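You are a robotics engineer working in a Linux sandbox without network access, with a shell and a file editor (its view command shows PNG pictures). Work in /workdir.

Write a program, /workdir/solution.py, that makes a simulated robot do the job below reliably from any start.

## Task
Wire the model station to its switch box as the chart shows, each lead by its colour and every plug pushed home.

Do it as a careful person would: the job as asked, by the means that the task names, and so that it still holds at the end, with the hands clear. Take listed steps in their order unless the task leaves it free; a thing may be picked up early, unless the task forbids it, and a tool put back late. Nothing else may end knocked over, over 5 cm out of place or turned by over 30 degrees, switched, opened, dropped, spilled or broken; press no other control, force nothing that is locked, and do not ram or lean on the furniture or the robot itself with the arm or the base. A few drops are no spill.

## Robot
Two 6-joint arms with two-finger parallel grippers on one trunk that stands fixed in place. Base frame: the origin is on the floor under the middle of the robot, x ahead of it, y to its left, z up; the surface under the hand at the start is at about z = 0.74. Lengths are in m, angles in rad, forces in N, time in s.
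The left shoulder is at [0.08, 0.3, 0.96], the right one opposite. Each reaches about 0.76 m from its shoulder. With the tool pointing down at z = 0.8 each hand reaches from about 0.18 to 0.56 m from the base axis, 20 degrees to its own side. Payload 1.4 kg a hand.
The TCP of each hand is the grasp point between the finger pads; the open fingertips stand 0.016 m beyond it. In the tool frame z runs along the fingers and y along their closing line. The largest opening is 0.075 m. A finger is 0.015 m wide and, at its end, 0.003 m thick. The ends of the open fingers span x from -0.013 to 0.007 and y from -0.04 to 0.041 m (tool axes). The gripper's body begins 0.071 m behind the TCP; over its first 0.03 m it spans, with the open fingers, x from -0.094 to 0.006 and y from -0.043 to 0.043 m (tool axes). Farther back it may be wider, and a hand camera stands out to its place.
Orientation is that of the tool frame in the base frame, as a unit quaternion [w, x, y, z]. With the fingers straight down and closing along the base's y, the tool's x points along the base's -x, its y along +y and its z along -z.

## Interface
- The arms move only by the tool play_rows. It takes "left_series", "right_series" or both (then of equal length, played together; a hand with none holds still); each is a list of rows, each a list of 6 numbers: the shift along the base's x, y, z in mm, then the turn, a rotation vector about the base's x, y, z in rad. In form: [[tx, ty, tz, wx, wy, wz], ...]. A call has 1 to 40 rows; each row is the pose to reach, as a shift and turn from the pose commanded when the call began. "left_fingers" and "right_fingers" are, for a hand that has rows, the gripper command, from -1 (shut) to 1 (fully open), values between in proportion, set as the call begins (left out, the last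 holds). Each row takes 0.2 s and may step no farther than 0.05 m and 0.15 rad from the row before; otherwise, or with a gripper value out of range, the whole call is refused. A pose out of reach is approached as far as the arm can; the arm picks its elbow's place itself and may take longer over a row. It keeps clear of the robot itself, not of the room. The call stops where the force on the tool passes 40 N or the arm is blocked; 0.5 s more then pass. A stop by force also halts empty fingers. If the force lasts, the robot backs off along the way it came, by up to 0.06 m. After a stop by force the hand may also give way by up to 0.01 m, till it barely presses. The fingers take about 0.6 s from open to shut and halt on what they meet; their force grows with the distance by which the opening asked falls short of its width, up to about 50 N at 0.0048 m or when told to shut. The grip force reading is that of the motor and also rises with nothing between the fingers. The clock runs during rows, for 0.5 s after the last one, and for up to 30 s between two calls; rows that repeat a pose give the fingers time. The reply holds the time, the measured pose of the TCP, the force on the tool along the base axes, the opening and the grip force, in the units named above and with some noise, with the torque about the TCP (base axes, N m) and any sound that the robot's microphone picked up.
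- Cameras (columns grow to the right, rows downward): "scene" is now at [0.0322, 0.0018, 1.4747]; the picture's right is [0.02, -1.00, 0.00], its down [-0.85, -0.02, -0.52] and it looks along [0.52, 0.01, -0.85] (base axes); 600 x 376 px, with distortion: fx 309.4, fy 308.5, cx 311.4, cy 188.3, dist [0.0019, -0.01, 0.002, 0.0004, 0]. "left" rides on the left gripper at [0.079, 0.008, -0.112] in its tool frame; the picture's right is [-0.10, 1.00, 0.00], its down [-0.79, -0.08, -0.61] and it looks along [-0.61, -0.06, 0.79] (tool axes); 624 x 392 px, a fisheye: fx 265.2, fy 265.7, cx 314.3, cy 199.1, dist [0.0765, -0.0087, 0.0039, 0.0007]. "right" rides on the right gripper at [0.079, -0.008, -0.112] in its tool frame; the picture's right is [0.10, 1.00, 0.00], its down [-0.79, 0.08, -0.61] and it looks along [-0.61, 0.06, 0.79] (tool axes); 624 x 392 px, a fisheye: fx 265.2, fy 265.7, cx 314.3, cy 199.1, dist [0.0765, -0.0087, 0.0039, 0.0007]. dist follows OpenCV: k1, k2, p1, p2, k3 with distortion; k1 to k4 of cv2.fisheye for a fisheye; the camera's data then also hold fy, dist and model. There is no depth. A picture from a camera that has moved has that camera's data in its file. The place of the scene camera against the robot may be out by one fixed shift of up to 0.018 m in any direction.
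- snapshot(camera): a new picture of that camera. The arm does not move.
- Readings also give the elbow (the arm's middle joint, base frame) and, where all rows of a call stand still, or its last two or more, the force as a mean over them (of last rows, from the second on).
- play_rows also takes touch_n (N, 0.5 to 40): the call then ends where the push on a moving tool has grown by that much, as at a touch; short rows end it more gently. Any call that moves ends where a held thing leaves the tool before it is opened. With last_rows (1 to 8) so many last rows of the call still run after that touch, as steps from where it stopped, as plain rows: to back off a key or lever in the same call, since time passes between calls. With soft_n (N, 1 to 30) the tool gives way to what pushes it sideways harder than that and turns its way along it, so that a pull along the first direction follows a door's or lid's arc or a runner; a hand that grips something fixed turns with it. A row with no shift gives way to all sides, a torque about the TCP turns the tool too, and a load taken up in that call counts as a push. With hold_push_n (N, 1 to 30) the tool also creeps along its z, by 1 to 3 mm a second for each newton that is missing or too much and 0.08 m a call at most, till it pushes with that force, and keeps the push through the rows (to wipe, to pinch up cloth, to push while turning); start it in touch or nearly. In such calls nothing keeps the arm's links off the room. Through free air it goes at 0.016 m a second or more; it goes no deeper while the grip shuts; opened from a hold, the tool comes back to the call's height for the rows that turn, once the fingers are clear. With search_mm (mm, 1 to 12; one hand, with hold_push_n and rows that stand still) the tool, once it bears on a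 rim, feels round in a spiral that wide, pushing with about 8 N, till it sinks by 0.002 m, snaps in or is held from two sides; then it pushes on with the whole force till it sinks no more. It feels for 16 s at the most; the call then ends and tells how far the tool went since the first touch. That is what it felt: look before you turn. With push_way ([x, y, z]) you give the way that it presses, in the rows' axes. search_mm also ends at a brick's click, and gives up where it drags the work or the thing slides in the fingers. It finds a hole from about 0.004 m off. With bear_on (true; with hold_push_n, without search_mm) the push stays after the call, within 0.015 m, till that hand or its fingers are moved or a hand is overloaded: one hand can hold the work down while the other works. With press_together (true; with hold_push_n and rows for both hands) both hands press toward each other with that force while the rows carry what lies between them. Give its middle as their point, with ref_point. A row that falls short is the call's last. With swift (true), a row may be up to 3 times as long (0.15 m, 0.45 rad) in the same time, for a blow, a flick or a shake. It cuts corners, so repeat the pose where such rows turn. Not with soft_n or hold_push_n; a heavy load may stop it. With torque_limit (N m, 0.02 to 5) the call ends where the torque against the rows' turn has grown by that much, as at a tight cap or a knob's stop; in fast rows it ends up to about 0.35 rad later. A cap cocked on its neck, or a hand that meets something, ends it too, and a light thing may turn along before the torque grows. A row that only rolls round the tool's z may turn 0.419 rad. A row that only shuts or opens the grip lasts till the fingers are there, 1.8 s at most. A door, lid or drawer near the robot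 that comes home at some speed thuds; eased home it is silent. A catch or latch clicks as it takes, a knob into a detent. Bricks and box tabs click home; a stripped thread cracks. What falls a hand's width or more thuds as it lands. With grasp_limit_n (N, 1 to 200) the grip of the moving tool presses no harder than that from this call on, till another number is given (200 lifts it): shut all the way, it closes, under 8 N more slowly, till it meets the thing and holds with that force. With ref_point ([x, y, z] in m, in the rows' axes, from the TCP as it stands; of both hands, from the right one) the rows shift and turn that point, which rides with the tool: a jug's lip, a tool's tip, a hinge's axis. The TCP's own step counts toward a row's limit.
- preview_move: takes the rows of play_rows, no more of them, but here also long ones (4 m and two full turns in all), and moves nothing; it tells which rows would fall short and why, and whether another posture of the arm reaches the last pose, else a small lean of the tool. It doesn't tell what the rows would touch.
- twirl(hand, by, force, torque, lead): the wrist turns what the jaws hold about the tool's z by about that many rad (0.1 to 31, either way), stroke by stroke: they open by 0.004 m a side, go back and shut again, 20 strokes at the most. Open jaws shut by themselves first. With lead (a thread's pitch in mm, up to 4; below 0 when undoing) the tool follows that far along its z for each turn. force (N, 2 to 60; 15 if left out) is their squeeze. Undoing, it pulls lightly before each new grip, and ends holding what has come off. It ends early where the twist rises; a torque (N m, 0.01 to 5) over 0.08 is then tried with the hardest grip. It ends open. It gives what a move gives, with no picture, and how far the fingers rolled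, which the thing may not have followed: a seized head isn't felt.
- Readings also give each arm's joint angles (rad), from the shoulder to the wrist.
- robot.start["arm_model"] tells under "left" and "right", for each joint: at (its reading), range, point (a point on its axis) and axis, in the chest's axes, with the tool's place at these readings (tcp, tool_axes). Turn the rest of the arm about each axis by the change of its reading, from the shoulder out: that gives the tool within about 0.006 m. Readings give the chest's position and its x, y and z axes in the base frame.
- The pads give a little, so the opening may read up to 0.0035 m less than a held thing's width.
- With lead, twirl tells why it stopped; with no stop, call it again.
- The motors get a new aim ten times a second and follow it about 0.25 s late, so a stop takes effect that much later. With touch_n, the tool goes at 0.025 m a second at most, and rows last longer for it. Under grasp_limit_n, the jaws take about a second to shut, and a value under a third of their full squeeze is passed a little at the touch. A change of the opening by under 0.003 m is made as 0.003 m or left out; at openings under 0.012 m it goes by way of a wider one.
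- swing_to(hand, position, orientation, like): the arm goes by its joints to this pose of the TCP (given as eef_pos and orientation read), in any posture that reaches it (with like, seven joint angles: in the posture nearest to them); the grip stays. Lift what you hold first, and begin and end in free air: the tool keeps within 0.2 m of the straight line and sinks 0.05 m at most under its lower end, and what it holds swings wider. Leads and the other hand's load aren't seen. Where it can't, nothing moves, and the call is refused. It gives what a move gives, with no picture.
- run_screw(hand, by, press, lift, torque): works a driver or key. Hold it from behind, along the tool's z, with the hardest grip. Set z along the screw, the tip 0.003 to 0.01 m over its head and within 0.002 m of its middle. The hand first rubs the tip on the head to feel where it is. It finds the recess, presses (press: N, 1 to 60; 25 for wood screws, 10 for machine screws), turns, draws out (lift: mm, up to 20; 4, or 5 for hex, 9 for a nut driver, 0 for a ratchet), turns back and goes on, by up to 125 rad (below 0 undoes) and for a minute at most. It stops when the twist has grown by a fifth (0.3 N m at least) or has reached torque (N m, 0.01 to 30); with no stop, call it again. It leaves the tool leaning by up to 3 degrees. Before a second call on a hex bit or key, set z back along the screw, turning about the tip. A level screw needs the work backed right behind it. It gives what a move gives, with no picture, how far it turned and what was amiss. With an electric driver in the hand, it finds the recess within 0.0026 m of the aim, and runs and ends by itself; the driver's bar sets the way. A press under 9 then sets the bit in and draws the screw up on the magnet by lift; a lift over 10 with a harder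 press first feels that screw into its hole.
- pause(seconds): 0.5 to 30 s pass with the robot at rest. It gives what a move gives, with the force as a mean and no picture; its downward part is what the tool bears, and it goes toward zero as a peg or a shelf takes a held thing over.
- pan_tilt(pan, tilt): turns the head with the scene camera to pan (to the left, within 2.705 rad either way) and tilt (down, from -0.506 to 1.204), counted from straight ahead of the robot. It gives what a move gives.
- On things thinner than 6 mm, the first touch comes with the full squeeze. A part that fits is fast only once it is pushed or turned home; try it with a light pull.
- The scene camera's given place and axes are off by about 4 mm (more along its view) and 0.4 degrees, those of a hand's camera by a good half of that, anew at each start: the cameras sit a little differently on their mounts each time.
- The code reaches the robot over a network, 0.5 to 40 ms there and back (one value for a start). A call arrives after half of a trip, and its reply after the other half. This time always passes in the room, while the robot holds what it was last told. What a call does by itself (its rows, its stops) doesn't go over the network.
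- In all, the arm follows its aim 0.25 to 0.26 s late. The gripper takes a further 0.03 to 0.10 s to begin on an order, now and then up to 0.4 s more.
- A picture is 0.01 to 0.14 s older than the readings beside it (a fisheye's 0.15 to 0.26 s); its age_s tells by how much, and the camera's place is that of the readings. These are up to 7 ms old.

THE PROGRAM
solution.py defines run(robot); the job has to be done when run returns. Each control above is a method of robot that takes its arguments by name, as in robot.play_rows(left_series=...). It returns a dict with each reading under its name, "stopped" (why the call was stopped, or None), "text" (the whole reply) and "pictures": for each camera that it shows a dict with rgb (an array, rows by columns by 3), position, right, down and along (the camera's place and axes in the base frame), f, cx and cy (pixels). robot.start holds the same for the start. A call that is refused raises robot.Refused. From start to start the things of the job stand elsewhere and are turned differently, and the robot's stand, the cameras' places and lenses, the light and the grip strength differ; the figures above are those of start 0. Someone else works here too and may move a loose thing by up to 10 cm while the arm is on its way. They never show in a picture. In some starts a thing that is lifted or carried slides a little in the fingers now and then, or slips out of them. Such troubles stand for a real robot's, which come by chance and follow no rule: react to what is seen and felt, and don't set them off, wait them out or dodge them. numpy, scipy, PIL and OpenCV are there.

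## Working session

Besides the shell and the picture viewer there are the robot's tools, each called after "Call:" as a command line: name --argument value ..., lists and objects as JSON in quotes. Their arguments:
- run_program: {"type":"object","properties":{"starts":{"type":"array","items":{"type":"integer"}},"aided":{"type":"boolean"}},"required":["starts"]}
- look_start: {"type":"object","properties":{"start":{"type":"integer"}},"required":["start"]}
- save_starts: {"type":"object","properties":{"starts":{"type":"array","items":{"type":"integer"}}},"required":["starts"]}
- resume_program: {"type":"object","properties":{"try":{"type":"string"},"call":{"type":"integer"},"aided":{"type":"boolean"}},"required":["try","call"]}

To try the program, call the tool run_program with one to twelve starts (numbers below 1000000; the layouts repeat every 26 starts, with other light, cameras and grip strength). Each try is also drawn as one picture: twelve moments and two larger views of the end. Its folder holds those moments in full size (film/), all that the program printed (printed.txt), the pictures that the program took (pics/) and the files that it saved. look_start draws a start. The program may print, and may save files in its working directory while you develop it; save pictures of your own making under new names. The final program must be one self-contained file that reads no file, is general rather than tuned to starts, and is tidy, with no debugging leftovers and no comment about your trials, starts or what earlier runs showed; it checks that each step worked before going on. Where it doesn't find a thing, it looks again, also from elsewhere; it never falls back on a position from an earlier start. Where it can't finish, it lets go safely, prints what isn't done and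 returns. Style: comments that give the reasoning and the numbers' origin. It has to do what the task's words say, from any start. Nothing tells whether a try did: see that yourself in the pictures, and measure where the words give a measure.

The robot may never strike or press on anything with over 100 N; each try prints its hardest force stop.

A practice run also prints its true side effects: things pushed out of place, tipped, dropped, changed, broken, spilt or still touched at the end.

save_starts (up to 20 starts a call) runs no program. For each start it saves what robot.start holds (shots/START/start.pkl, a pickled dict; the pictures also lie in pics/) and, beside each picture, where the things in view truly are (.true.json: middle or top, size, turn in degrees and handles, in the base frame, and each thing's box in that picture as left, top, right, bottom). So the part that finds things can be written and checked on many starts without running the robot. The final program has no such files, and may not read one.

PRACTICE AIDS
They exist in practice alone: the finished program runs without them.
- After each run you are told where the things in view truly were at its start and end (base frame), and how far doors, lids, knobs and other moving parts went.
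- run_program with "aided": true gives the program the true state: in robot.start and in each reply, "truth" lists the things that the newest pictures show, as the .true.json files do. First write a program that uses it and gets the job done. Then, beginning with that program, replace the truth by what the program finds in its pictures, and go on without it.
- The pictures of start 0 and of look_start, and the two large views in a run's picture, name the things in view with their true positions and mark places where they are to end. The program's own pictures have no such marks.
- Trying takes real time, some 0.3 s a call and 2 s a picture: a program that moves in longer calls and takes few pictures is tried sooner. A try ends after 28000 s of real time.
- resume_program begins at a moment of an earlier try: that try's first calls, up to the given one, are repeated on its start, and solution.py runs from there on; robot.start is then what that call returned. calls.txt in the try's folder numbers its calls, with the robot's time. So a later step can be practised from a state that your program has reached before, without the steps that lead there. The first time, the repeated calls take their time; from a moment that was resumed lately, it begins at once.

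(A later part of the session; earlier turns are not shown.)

```bash
cd /workdir && wc -l src/*.py && grep -n "^    def \|^def \|^class " src/e_job.py
```

```text
   112 src/a_geom.py
   322 src/b_arm.py
   279 src/c_rig.py
    51 src/cam.py
   246 src/d_plug.py
   996 src/e_job.py
    40 src/exp1.py
    34 src/exp2.py
    14 src/exp3.py
    23 src/exp4.py
    20 src/exp5.py
    25 src/exp6.py
    17 src/exp7.py
    54 src/kin.py
   105 src/units.py
   111 src/x1.py
    59 src/x2.py
    23 src/x3.py
    24 src/y_dev.py
     5 src/y_dev0.py
    37 src/z_rec.py
  2597 total
27:class Grip:
33:    def __init__(self, arm, tilt, lean=0.0, skew=0.0, part="body", margin=WIDE, direct=False):
43:    def pose(self, plug, follow=0.0):
50:    def held(self):
56:def crowding(view, plug, part, margin):
68:class Socket:
71:    def __init__(self, arm, held, target, reserve=0):
78:    def fits(self, lean, force):
92:    def update(self, held):
98:    def headroom(self):
104:    def pose(self, depth, aside=0.0, higher=0.0):
107:    def tip(self):
110:    def press(self, force, *place, rock=0.0):
122:    def ease(self):
127:    def back_off(self):
131:class Job:
132:    def __init__(self, robot):
152:    def home(self, colour, end):
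157:    def open_ends(self, colour):
160:    def anchor(self, colour):
164:    def outward(self, colour, point):
168:    def failed_at(self, plug, within=0.015):
172:    def credit(self, plug):
175:    def free_plugs(self, colour):
179:    def found(self, colour):
184:    def clearance(self, arm, p, R, gap=0.028):
193:    def park(self, arm):
203:    def route(self, arm, p, R, over, via, gap=0.0):
228:    def travel(self, arm, p, R, opening=None):
235:    def tow(self, grip, colour, commands):
249:    def carry(self, grip, colour, p, R, over):
264:    def look(self, arm, learn=True):
273:    def calibrate(self):
308:    def in_sight(self, view, points, steepness, distance):
314:    def spot(self, view, colours, around, size):
350:    def overlook(self, spot, turn=0):
364:    def survey(self, spot, turn=0):
374:    def search(self, colour=None, turn=0):
388:    def standing_out(self, view, colour, end):
399:    def shows_empty(self, view, place):
407:    def choose_grip(self, plug, place, limit=40):
443:    def before_socket(self, colour, plug):
448:    def under_loop(self, colour, plug, margin=0.0):
454:    def awkward(self, colour, plug):
467:    def dragged(self, colour, plug):
473:    def waits_for(self, place):
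477:    def littered(self, colour, plug, behind, room):
483:    def bed_cost(self, place, plug, room):
490:    def best_bed(self, place, options, feasible):
504:    def plan(self, colour, plug, direct=True):
515:    def close_in(self, colour, planned, grip):
540:    def pick(self, colour, planned, grip):
581:    def draw_out(self, grip, colour, twin):
589:    def hoist(self, grip, colour, socket, twin):
634:    def check_grip(grip):
640:    def let_go(self, arm):
651:    def lay_down(self, grip, colour, origin, twins, wanted):
690:    def withdraw(self, arm):
701:    def feel_plug(self, colour, socket, aside):
723:    def find_hole(self, grip, socket, face):
754:    def push(self, socket):
773:    def fresh_grip(self, arm, target):
778:    def regrip(self, socket, depth):
787:    def push_home(self, place, socket):
809:    def insert(self, grip, place, socket):
824:    def reseat(self, place, out):
844:    def handle(self, place, colour, plug, grip):
877:    def report(self, setback, place=None):
882:    def recover(self, place):
894:    def advance(self, place):
921:    def check(self, place):
941:    def attempt(self, step, *arguments, place=None):
957:    def wire(self):
968:    def inspect(self):
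983:    def run(self):
995:def run(robot):
```

```bash
cd /workdir && sed -n 1,515p src/e_job.py
```

```text
# ---------------------------------------------------------------- the job

# The chart: each lead's socket on the box and on the station, counted from the left and from 0.
WIRING = {"red": (0, 1), "yellow": (1, 0), "green": (2, 4), "blue": (3, 2), "orange": (4, 6), "black": (5, 3),
          "purple": (6, 5)}
# The chart sets no order. A wired cord loops outward from the box's front to the station and covers the sockets there,
# so the box is filled from both ends inward; each cord then lies on top of those before it.
ORDER = [(colour, end) for colour in ("purple", "black", "orange", "red", "yellow", "green", "blue") for end in (0, 1)]
OUTWARD = {colour: 1 if box < 4 else -1 for colour, (box, _) in WIRING.items()}  # the side, as a sign of y, for each loop
# Tilts of the hand in degrees and their cost. 35 suits the fingers' sloping front and keeps the camera off the table;
# steeper ones serve where the camera would meet the robot's body.
TILTS = {35: 0, 31: 0.3, 40: 0.4, 25: 0.5, 15: 0.7, 7: 0.9, 0: 1.1, -7: 1.6}
PAD = np.array([0.001, 0.0, 0.011])  # the middle of the pads at a lying plug's height, in the tool frame
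CORD = 0.27  # m from a plug's tail to its twin's
# Where a plug can be held: place ahead of its nose, and radius there. Pin and cord serve to draw it out of a heap.
PARTS = {"body": (-BODY / 2, RADIUS), "pin": (0.009, 0.002), "cord": (-BODY - CONE - 0.005, 0.002)}
WIDE, NARROW = 0.008, 0.0045  # room to each side between the open fingers; a plug is placed to about 2 mm
STANDOFF = 0.014  # from the pin's tip to the face while the hand comes down, inside any cord that hangs there
HOME = 0.0027  # a plug that has not snapped stands out by 3 mm or more; pictures tell it to about 1 mm
SURE = 0.62  # plugs in plain sight score 0.75 or more, other things 0.55 at most
PATIENCE = 5000  # s after which nothing new is begun; without setbacks the job takes about 1200
RELAY = 6  # what it costs to lay a plug down and take it again; a fair grip costs under 1


class Grip:
    """How a hand takes a plug: its tilt, its lean, its heading against the plug's, and by which part.

    A direct grip is one with which the plug can go straight into its socket.
    """

    def __init__(self, arm, tilt, lean=0.0, skew=0.0, part="body", margin=WIDE, direct=False):
        self.arm, self.tilt, self.lean, self.skew, self.part, self.margin = arm, tilt, lean, skew, part, margin
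        self.direct, self.reversed = direct, abs(skew) > np.pi / 2
        # Steep fingers jut out ahead, so they must sit farther back to stay off the box's upper edge; but not so far
        # that one pad misses the body of a skewed plug.
        rearmost = 0.0205 * max(tilt, 0) - 0.0275 + 0.01 * abs(np.sin(skew))
        self.along = min(-0.015, rearmost) if direct else PARTS[part][0]
        # A skewed plug needs more room between the fingers.
        self.opening = 2 * (PARTS[part][1] + margin) + 0.02 * abs(np.sin(skew))

    def pose(self, plug, follow=0.0):
        """Pads around the part and the lowest fingertip on the table; the tilt follows a share of the plug's pitch."""
        R = tool_axes(plug.yaw + self.skew, self.tilt + follow * plug.pitch * np.cos(self.skew), self.lean)
        p = plug.at(self.along) - R @ PAD
        p[2] += TABLE - np.vstack(self.arm.fingers((p, R), self.opening))[:, 2].min()
        return p, R

    def held(self):
        """The plug in the tool frame, if it is taken by its body as meant."""
        axis = np.array([-np.cos(self.tilt), 0, np.sin(self.tilt)])
        return Plug(PAD - axis * self.along, axis)


def crowding(view, plug, part, margin):
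    """The cost of what lies where the fingers would land and sweep: about 12 for a cord right across."""
    along, radius = PARTS[part]
    across = np.linspace(radius + 0.003, radius + margin + 0.004, 6)
    points = (plug.at(along + np.linspace(-0.014 if part == "body" else -0.009, 0.007, 9))[:, None]
              + np.r_[across, -across][:, None] * unit(np.cross(UP, plug.axis)))
    # Seen at a slant, the plug itself covers some of these places.
    beside = np.abs((points - plug.nose) @ unit(np.cross(plug.axis, plug.middle - view.p))) > radius + 0.0025
    share = np.where(view.sees(points) & beside, view.sample(view.clutter, points), 0.03).mean()
    return float(np.clip(60 * (share - 0.015), 0, 12))


class Socket:
    """A held plug before its socket; places are those of the pin's tip: depth behind the face, aside, higher."""

    def __init__(self, arm, held, target, reserve=0):
        """A plan asks for a reserve of 1, since the plug will not be held quite as planned."""
        self.arm, self.held, self.target, self.reserve = arm, held, target, reserve
        self.tall = target.nose[2] > TABLE + 0.04  # the station's front, not the box's
        self.axes = np.array([target.axis, unit(np.cross(UP, target.axis)), UP])
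        self.usable = any(self.fits(lean, force) for force in (16, 13) for lean in rad([0, 10, -10, 20, -20]))

    def fits(self, lean, force):
        """Lines the plug up with the socket at this lean of the hand; True if the arm can lead it in and push so hard."""
        arm, held, target = self.arm, self.held, self.target
        tilt = np.arctan2(held.axis[2], -held.axis[0])
        R = tool_axes(target.yaw, tilt, lean)
        self.R = rotm(np.cross(R @ held.axis, target.axis)) @ R
        q = arm.angles(*self.pose(PIN))
        # With the elbow bent by less than 0.6 rad, the arm is too near its full reach to be led finely.
        # Steep fingers would meet the models on the station; flat ones bring the camera down among the cords.
        if q is None or q[2] < 0.6 + 0.15 * self.reserve or not rad(27 if self.tall else -12) < tilt < rad(46):
            return False
        self.strength = arm.strength(q, target.axis, target.nose)
        return self.strength >= force + self.reserve and arm.room(*self.pose(-STANDOFF), 0.011) > 0.03 + 0.04 * self.reserve

    def update(self, held):
        """Takes over how the plug is truly held, and lines it up afresh if the arm can."""
        lined_up, self.held = Socket(self.arm, held, self.target), held
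        if lined_up.usable and np.linalg.norm(rotv(lined_up.R @ self.R.T)) < rad(15):
            self.R, self.strength = lined_up.R, lined_up.strength

    def headroom(self):
        """How far the fingers' sloping fronts stay before the upper edge of the face when the plug is home."""
        p, R = self.pose(PIN)
        depth, _, height = self.axes @ ((FINGER[1::2] * [1, 0, 1]) @ R.T + p - self.target.nose).T
        return -np.interp(0.0275 if self.tall else 0.0154, height, depth)

    def pose(self, depth, aside=0.0, higher=0.0):
        return self.target.nose + np.array([depth, aside, higher]) @ self.axes - self.R @ self.held.at(PIN), self.R

    def tip(self):
        return self.axes @ (self.held.moved(*self.arm.pose()).at(PIN) - self.target.nose)

    def press(self, force, *place, rock=0.0):
        """Pushes straight in; with rock (rad), the hand first circles once about the pin, leaning by that much."""
        p, R = self.pose(*place)
        pin = p + R @ self.held.at(PIN / 2)
        turns = [rotm(rock * np.array([0, np.cos(angle), np.sin(angle)]) @ self.axes)
                 for angle in np.linspace(0, 2 * np.pi, 17) if rock]
        poses = [(pin + turn @ (p - pin), turn @ R) for turn in turns] + [(p, R)]
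        if not self.arm.press(poses, force * self.target.axis, self.held.at(PIN)):
            raise Setback("the arm was stopped")
        if np.abs(self.tip() - place).max() > 0.012:
            raise Setback("the plug does not meet the face where it should")

    def ease(self):
        """Takes the push away, so that the hand does not spring forward when the fingers open."""
        self.arm.lead = np.zeros(6)
        self.arm.press([self.pose(*self.tip())], np.zeros(3), self.held.at(PIN), step=0.015)

    def back_off(self):
        self.arm.go([self.pose(-STANDOFF, *self.tip()[1:])], step=0.008)


class Job:
    def __init__(self, robot):
        self.robot = robot
        self.arms = [Arm(robot, "left"), Arm(robot, "right")]
        self.rig = None
        self.seated = set()  # of places: (colour, 0 for the box or 1 for the station)
        self.snapped = set()  # those among them where a snap was heard
        self.unsure = set()  # those where the last push brought none
        self.setbacks = dict.fromkeys(ORDER, 0)
        self.cleared = dict.fromkeys(WIRING, 0)  # how often a lead was moved out of another's way
        self.loose = {colour: [] for colour in WIRING}  # where free plugs were last seen
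        self.lost_at = {}  # where to begin looking for a plug that is not in that list
        self.failures = []  # of (spot, grip) that came to nothing
        self.handled = 0  # counts the times that leads were moved, after which what was seen is stale
        self.tints, self.serves, self.parked = {}, {}, set()
        self.ground = lattice(np.array([0.1, -0.75, TABLE]), np.array([0.003, 0, 0]), np.array([0, 0.003, 0]), 250, 500)
        # For each lead, what else lies there: 0 is bare table, 1 anything, 0.5 unseen.
        self.litter = {colour: np.full(self.ground.shape[:2], 0.5, np.float32) for colour in WIRING}
        self.looks = 0  # since a plug was last reached for
        self.searched = {}  # the count of handlings at which each lead was last searched for

    def home(self, colour, end):
        """The plug as it sits when it is pushed home."""
        owner = self.rig.station if end else self.rig.box
        return Plug(owner.socket(WIRING[colour][end]), heading(owner.pose[2]))

    def open_ends(self, colour):
        return [end for end in (0, 1) if (colour, end) not in self.seated]

    def anchor(self, colour):
        """Where the cord is held by a plug that is already home, or None."""
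        return next((self.home(colour, end).at(-BODY - CONE) for end in (0, 1) if (colour, end) in self.seated), None)

    def outward(self, colour, point):
        """How far a point lies beside a lead's socket on the box, toward where its loop should hang."""
        return OUTWARD[colour] * (self.rig.box.local(point) - self.rig.box.local(self.home(colour, 0).nose))[1]

    def failed_at(self, plug, within=0.015):
        """The grips on this spot that came to nothing."""
        return [grip for place, grip in self.failures if np.linalg.norm(place - plug.middle) < within]

    def credit(self, plug):
        return plug.score - 0.05 * len(self.failed_at(plug))

    def free_plugs(self, colour):
        """The likeliest of the plugs that were seen, as many as the lead has free."""
        return sorted(self.loose[colour], key=self.credit, reverse=True)[:len(self.open_ends(colour))]

    def found(self, colour):
        return any(self.credit(plug) > SURE for plug in self.loose[colour])

    # ------------------------------------------------------------ moving

    def clearance(self, arm, p, R, gap=0.028):
        """How near the hand comes to anything but the table under its fingertips."""
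        points, radii = arm.hull((p, R), gap)
        gaps = [self.rig.distance(points) - radii, (points[:, 2] - TABLE - radii)[-len(HAND):]]
        for place in self.seated:
            line = self.home(*place).at(-np.linspace(0, BODY + CONE, 5))
            gaps.append(np.linalg.norm(points[:, None] - line, axis=-1).min(1) - radii - RADIUS)
        return min(gap.min() for gap in gaps)

    def park(self, arm):
        """Out to its own side, where it hides nothing and leaves the other arm room."""
        if arm not in self.parked:
            p, R = np.array([0.27, 0.45 * arm.sign, 1.0]), tool_axes(0, 0)
            adrift = arm.adrift
            arm.move(self.route(arm, p - 0.05 * adrift * UP, R, 0.09, [arm.pose()[0]]), hold=2)
            if adrift:
                arm.swing(p, R)
            self.parked.add(arm)

    def route(self, arm, p, R, over, via, gap=0.0):
        """Up, across and down: as low as clears the rig, and as far ahead as the hand needs to turn clear of the robot."""
        arm.rest = (np.zeros(3), np.eye(3))
        (p0, R0), goal, gap = arm.pose(), arm.angles(p, R), max(gap, arm.gap)
        if goal is None:
            raise Setback("out of reach")
        stops, routes = via + [p], []
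        for height in TABLE + np.arange(over, 0.28, 0.03):
            for ahead in (0, 0.27, 0.33):
                poses = [(np.maximum(at, [ahead, -1, height]), arm.pose(arm.q + (goal - arm.q) * k / (len(stops) - 1))[1])
                         for k, at in enumerate(stops)]
                if p0[2] < height - 0.03 and arm.room(p0 + 0.02 * UP, R0, gap) > 0:
                    poses.insert(0, (p0 + 0.02 * UP, R0))
                if ahead > p[0]:
                    poses.append((np.maximum(p, [0, -1, min(height, p[2] + 0.03)]), R))
                commands = arm.path([pose for pose in poses if arm.room(*pose) > 0] + [(p, R)])
                # Near both ends, the rig is as close as it has to be.
                across = [q for q in commands if min(np.linalg.norm((arm.pose(q)[0] - end)[:2]) for end in (p0, p)) > 0.015]
                lack = (sum(max(0.015 - self.clearance(arm, *arm.pose(q), gap), 0) for q in across)
                        + sum(max(min(0.008, arm.spare(goal, gap)) - arm.spare(q, gap), 0) for q in commands))
                if lack < 0.001:
                    return commands
                routes.append((lack + 0.01 * (height + ahead), commands))
        return min(routes, key=lambda route: route[0])[1]

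    def travel(self, arm, p, R, opening=None):
        for other in self.arms:
            if other is not arm or arm.adrift:
                self.park(other)
        self.parked.discard(arm)
        arm.move(self.route(arm, p, R, 0.09, [arm.pose()[0]], opening or 0), hold=2, opening=opening)

    def tow(self, grip, colour, commands):
        """Moves with a plug, a few centimetres at a time, so that a slip or a snag is noticed at once."""
        arm = grip.arm
        trail = [arm.command] * 2
        for command in commands:
            arm.move([command], hold=0, step=0.03)
            self.lost_at[colour] = arm.pose()[0]
            self.check_grip(grip)
            # Free, the hand rests up to 12 mm off its command; 22 mm is a pull of about 8 N.
            if arm.lag() > 0.022 + 0.01 * arm.adrift:
                arm.move(trail[:-3:-1], step=0.02)
                raise Setback("the cord is caught")
            trail.append(command)

    def carry(self, grip, colour, p, R, over):
        arm, anchor = grip.arm, self.anchor(colour)
        via = [arm.pose()[0]]
        if anchor is not None and np.linalg.norm(anchor - via[0]) > CORD - 0.06:
            via[0] = via[0] + 0.03 * unit(anchor - via[0])  # a stretched cord leaves no length for rising
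        start, end = self.rig.box.local(via[0]), self.rig.box.local(p)
        if start[0] > -0.04 and abs(start[1]) > 0.17 and abs(end[1]) < abs(start[1]) - 0.05 and end[0] < 0:
            via.append(self.rig.box.world([-0.09, start[1], 0.05]))  # keeps what trails off the box's corner
< truncated lines 257-274 >
...rig with the head, then shows it to each hand's camera from several sides."""
        self.rig = Rig(self.arms)
        for arm in self.arms:
            arm.go([(np.array([0.27, 0.45 * arm.sign, 1.0]), tool_axes(0, 0))], opening=0.028)
            self.parked.add(arm)
        for pan, tilt in ((0, 1.0), (0, 0.85), (0.25, 1.0), (-0.25, 1.0)):
            self.robot.pan_tilt(pan=pan, tilt=tilt)
            pose, score = self.rig.locate(View(self.robot.snapshot(camera="scene")["pictures"]["scene"]))
            NOTE("rig", pose, score)
            if score > 0.6:
                break
        else:
            raise Setback("the station is not in sight")
        self.rig.set(pose)
        # Places against the box and the hand's heading and tilt; the first ones show both rows of sockets whole.
        stands = [(-0.02, 0.02, 0.15, 0, 33), (-0.04, 0.10, 0.12, -15, 33), (-0.05, 0.0, 0.09, 0, 35),
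                  (0.02, 0.08, 0.10, 10, 33), (0.02, 0.17, 0.13, -45, 25), (-0.06, 0.2, 0.11, -50, 15)]
        for arm in self.arms:
            good = 0
            for x, y, z, yaw, tilt in stands * 2:
                p, R = self.rig.box.world([x, y * arm.sign, z]), tool_axes(rad(yaw * arm.sign), rad(tilt))
                if good < len(stands) and arm.room(p, R) > 0.05:
                    self.travel(arm, p, R)
                    view = arm.snapshot()
                    if (self.rig.track if good else self.rig.lock)(arm, view):
                        good += 1
                        self.rig.gather(view)
                        tint = table_colour(view, self.rig)
                        self.tints[arm] = self.tints.get(arm) if tint is None else tint
                    NOTE("cal", arm.side, good, getattr(view, "fit", None))
            if good < 3:
                raise Setback(f"the {arm.side} camera does not find the sockets")
        self.rig.learn()

    def in_sight(self, view, points, steepness, distance):
        rays = view.p - points
        length = np.linalg.norm(rays, axis=-1)
        return ((rays[..., 2] > np.sin(rad(steepness)) * length) & (length < distance) & view.sees(points)
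                & ~self.rig.hides(view, points))

    def spot(self, view, colours, around, size):
        """Brings the list of free plugs up to date from a picture of the table around a point."""
        cell = 0.002
        points = lattice(np.r_[around[:2] - size / 2, LYING], np.array([cell, 0, 0]), np.array([0, cell, 0]),
                         *[int(size / cell)] * 2)
        # Flatter than 25 degrees or farther than 0.4 m, a plug is too few pixels to judge.
        useful = self.in_sight(view, points, 25, 0.4)

        def judged(plug):
            """Seen well enough to trust what lies beside it, or that it is gone."""
            off = np.abs(plug.middle - around)[:2].max()
            ends = plug.at(np.array([0.004, -BODY - 0.004]))
            return off < 0.03 or off < size / 2 - 0.02 and self.in_sight(view, ends, 48, 0.35).all()

        for colour in colours:
            anchor, plugs = self.anchor(colour), []
            for plug in spot_plugs(view, colour, points, useful):
                # A plug in a socket looks like one that lies behind it on the table.
                plugged = any(plug.axis @ home.axis > 0.97
                              and np.linalg.norm(np.cross(plug.middle - view.p, unit(home.middle - view.p))) < 0.014
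                              for home in (self.home(colour, 0), self.home(colour, 1)))
                on_rig = self.rig.hides(view, plug.at(np.linspace(-BODY, 0, 3))).any()
                if not plugged and not on_rig and (anchor is None or np.linalg.norm(plug.middle - anchor) < CORD + 0.06):
                    plug.crowding = {(part, margin): crowding(view, plug, part, margin)
                                     for part in PARTS for margin in (WIDE, NARROW)}
                    plug.seen = self.handled if judged(plug) else -1
                    plugs.append(plug)
            NOTE("spot", colour, [(plug.middle, round(np.degrees(plug.yaw)), round(plug.score, 2), plug.seen, round(plug.crowding["body", WIDE], 1)) for plug in plugs])
            old = [plug for plug in self.loose[colour] if not judged(plug)]
            self.loose[colour] = []
            for plug in sorted(plugs + old, key=lambda plug: (plug.seen < self.handled, plug in old, -plug.score)):
                if all(np.linalg.norm(plug.middle - other.middle) > 0.011 + 0.008 * (plug.seen != other.seen)
                       for other in self.loose[colour]):
                    self.loose[colour].append(plug)
            del self.loose[colour][3:]

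    def overlook(self, spot, turn=0):
        """A picture from above a point with the nearer hand, whose heading can be turned to see round a cord."""
        arms = sorted(self.arms, key=lambda arm: -arm.sign * spot[1] - 0.1 * (arm not in self.parked))
        for tilt in rad([0, 12, 25, 38]):
            for arm in arms:
                for yaw in rad((np.array([-20, 10, -50]) - turn) * arm.sign):
                    R = tool_axes(yaw, tilt)
                    # The part of the picture that the fingers leave free lies about 15 degrees ahead of the tool.
                    p = spot - 0.24 * heading(yaw, tilt + rad(15 - 90)) - R @ [0.079, 0, -0.112]
                    if arm.room(p, R, 0.075) > 0.08 and self.clearance(arm, p, R, 0.075) > 0.02:
                        self.travel(arm, p, R, opening=0.075)
                        return self.look(arm)
        return None

    def survey(self, spot, turn=0):
        """Notes the free plugs and the bare table around a point."""
        view = self.overlook(np.r_[spot[:2], LYING], turn)
        if view:
            seen = self.in_sight(view, self.ground, 35, 0.4)
            for colour, litter in self.litter.items():
                others = view.clutter * (cv2.dilate(view.maps[colour], np.ones((5, 5))) < 0.5)
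                litter[seen] = view.sample(cv2.dilate(others, np.ones((3, 3))), self.ground[seen])
            self.spot(view, [colour for colour in WIRING if self.open_ends(colour)], spot, 0.5)

    def search(self, colour=None, turn=0):
        """Goes over the table: all of it, or from where a lead was lost until it is found."""
        spots = [self.rig.box.world([x, y, 0]) for x, y in
                 [(-0.12, -0.2), (-0.1, -0.33), (0.03, -0.3), (0.17, -0.32), (0.07, -0.1), (-0.11, 0.0), (0.07, 0.1),
                  (0.17, 0.32), (0.03, 0.3), (-0.1, 0.33), (-0.12, 0.2)]]
        if colour:
            near, anchor = self.lost_at.get(colour, self.home(colour, 0).nose), self.anchor(colour)
            spots = [near] + sorted((spot for spot in spots if anchor is None or np.linalg.norm(spot - anchor) < CORD + 0.12),
                                    key=lambda spot: np.linalg.norm(spot - near))
        for spot in spots:
            self.survey(spot, turn)
            if colour and self.found(colour):
                break

    def standing_out(self, view, colour, end):
        """How far a plug stands out of its socket in a picture; None if it does not show there."""
        home = self.home(colour, end)
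        if not view or not view.sees(home.at(-np.linspace(0, BODY + CONE, 5))).all():
            return None
        outs = np.arange(0, PIN, 0.0005)
        scores = np.array([plug_score(view, colour, home.at(-out), home.axis) for out in outs])
        best = np.argmax(scores - 20 * outs)  # where cords hide the ends, a slight edge does not speak against home
        NOTE("inspect", colour, end, np.array([outs[best] * 1000, 2]), scores[best], view.tracked)
        return outs[best] if scores[best] > 0.3 else None

    def shows_empty(self, view, place):
        """Whether a socket's bare ring and hole show in a picture."""
        face = (self.rig.box_front, self.rig.front)[place[1]]
        return bool(view) and any(np.linalg.norm(owner.world(mark) - self.home(*place).nose) < 0.002
                                  for owner, mark, _ in face.matches(view, 0.003))

    # ------------------------------------------------------------ planning

    def choose_grip(self, plug, place, limit=40):
        """The cost of the cheapest grip that an arm can take, for a place or for none, and the grip."""
        options = []
        for arm in self.arms:
            for tilt, tilt_cost in TILTS.items():
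                if place and (arm, tilt, place) not in self.serves:
                    held = Grip(arm, rad(tilt), direct=True).held()
                    self.serves[arm, tilt, place] = Socket(arm, held, self.home(*place), 1).usable
                for part, margin in plug.crowding or [("body", WIDE)]:
                    cost = (tilt_cost + plug.crowding.get((part, margin), 0) + 0.7 * (margin == NARROW)
                            + (part != "body") * (0.5 + tilt / 20) - 0.3 * (arm.sign * plug.nose[1] > 0))
                    for back in (0, 180):
                        direct = self.serves.get((arm, tilt, place), False) and part == "body" and not back
                        extra = RELAY * (not direct) + sum(1 + (part == failed.part) * (1 + 2 * (direct == failed.direct))
                                                           for failed in self.failed_at(plug))
                        if direct or tilt in (35, 15, 0):
                            options += [(cost + extra + (lean / 12) ** 2 + (skew / 22) ** 2 * WIDE / margin,
                                         arm, (tilt, lean, skew + back), part, margin, direct)
                                        for lean in (0, 10, -10, 20, -20, 30, -30) for skew in range(-60, 61, 10)]
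        best, rooms = (99, None), {}
        for cost, arm, angles, part, margin, direct in sorted(options, key=lambda option: option[0]):
            if cost >= min(limit, best[0]):
                break
            key = (arm, angles, part)
            if rooms.get(key, 1) > 0.07:
                grip = Grip(arm, *wrap(rad(angles)), part, margin, direct)
                p, R = grip.pose(plug)
                if key not in rooms:
                    rooms[key] = min(arm.room(p, R), arm.room(p + 0.03 * UP, R) + 0.03)
                gap = self.clearance(arm, p, R, grip.opening) if rooms[key] > 0.07 else 0
                # What only just fits may no longer do so when the plug is seen from close by.
                cost += 1.0 * (rooms[key] < 0.13) + 1.5 * (gap < 0.008)
                if gap > 0.003 and cost < best[0]:
                    best = (cost, grip)
        return best

    def before_socket(self, colour, plug):
        """Whether a plug lies where its twin and the cord would cover it once that is in the box."""
        x, y, _ = self.rig.box.local(plug.middle) - self.rig.box.local(self.home(colour, 0).nose)
        return -0.16 < x < 0 and abs(y) < 0.07

    def under_loop(self, colour, plug, margin=0.0):
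        """Whether a plug lies where this lead will hang: a loop of 0.27 m bulges 0.11 m to one side."""
        x, y, _ = self.rig.box.local(plug.middle)
        middle = np.mean([self.rig.box.local(self.home(colour, end).nose)[1] for end in (0, 1)])
        return abs(x) < 0.085 + margin and abs(y - middle) < 0.11 + margin

    def awkward(self, colour, plug):
        """Whether the twin would be left hard to take if this plug were simply drawn to the box."""
        twin = next((other for other in self.free_plugs(colour) if other is not plug and other.score > SURE), None)
        if twin is None:
            return self.anchor(colour) is None
        # A lead lies in a U. With the twin on the inner side, turning the plug to the box would put a kink into it.
        inner = np.cross(plug.axis, twin.middle - plug.middle)[2] * self.rig.box.local(plug.middle)[1] < 0
        # The black lead runs inward to the station; left as it lay, its loop would flip over onto the empty sockets.
        inner |= colour == "black"
        # Within 0.3 m of the robot, a tilted hand has no room for its camera.
        return (inner or plug.axis @ twin.axis < 0.7 or twin.middle[0] < 0.3 or self.before_socket(colour, twin)
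                or self.bed_cost((colour, 1), self.dragged(colour, twin), 0.03) > 3)

    def dragged(self, colour, plug):
        """Where a plug is drawn to when its twin goes into the box."""
        anchor = self.home(colour, 0).at(-BODY - CONE) * [1, 1, 0] + LYING * UP
        away = plug.nose - anchor
        return plug if np.linalg.norm(away) < CORD - 0.02 else Plug(anchor + (CORD - 0.01) * unit(away), away)

    def waits_for(self, place):
        """The other leads that are to be wired before this place."""
        return {colour for colour, end in ORDER[:ORDER.index(place)] if end and self.open_ends(colour)} - {place[0]}

    def littered(self, colour, plug, behind, room):
        """The share of the table that other leads cover, around a plug and as far behind it."""
        line = plug.at(np.arange(-BODY - behind, room + 0.001, 0.006))
        area = line[:, None] + np.arange(-room, room + 0.001, 0.004)[:, None] * heading(plug.yaw + np.pi / 2)
        return View.pick(self.litter[colour], (area - self.ground[0, 0])[..., :2] / 0.003).mean()

    def bed_cost(self, place, plug, room):
        """What speaks against a plug's lying here: what else lies within room (m), loops to come, and failures."""
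        colour, end = place
        return (30 * self.littered(colour, plug, room, room) + len(self.failed_at(plug, 0.04))
                + 10 * any(self.under_loop(other, plug) for other in self.waits_for(place))
                + 2 * end * (self.outward(colour, plug.middle) < 0.05))

    def best_bed(self, place, options, feasible):
        """Of (cost, plug) options, the cheapest once the grip that it allows is counted in; None if none is feasible."""
        best, least, tried = None, np.inf, 0
        for cost, plug in sorted(options, key=lambda option: option[0]):
            if cost > least or tried > 60:
                break
            if feasible(plug):
                tried += 1
                cost += min(self.choose_grip(plug, place, 2.5)[0] + 0.3, RELAY + 1)
                if cost < least:
                    best, least = plug, cost
        NOTE("bed", place, best and (best.middle, np.degrees(best.yaw)), least)
        return best

    def plan(self, colour, plug, direct=True):
        """The cost of taking this plug for the lead's next socket, or just to move it, and the grip."""
        place = (colour, self.open_ends(colour)[0]) if direct else None
        key = (place, len(self.failures))
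        if key not in plug.plans:
            plug.plans[key] = self.choose_grip(plug, place)
        cost, grip = plug.plans[key]
        return cost + 1.5 * (direct and self.awkward(colour, plug)) + 12 * max(0.7 - plug.score, 0), grip

    # ------------------------------------------------------------ handling

    def close_in(self, colour, planned, grip):
```

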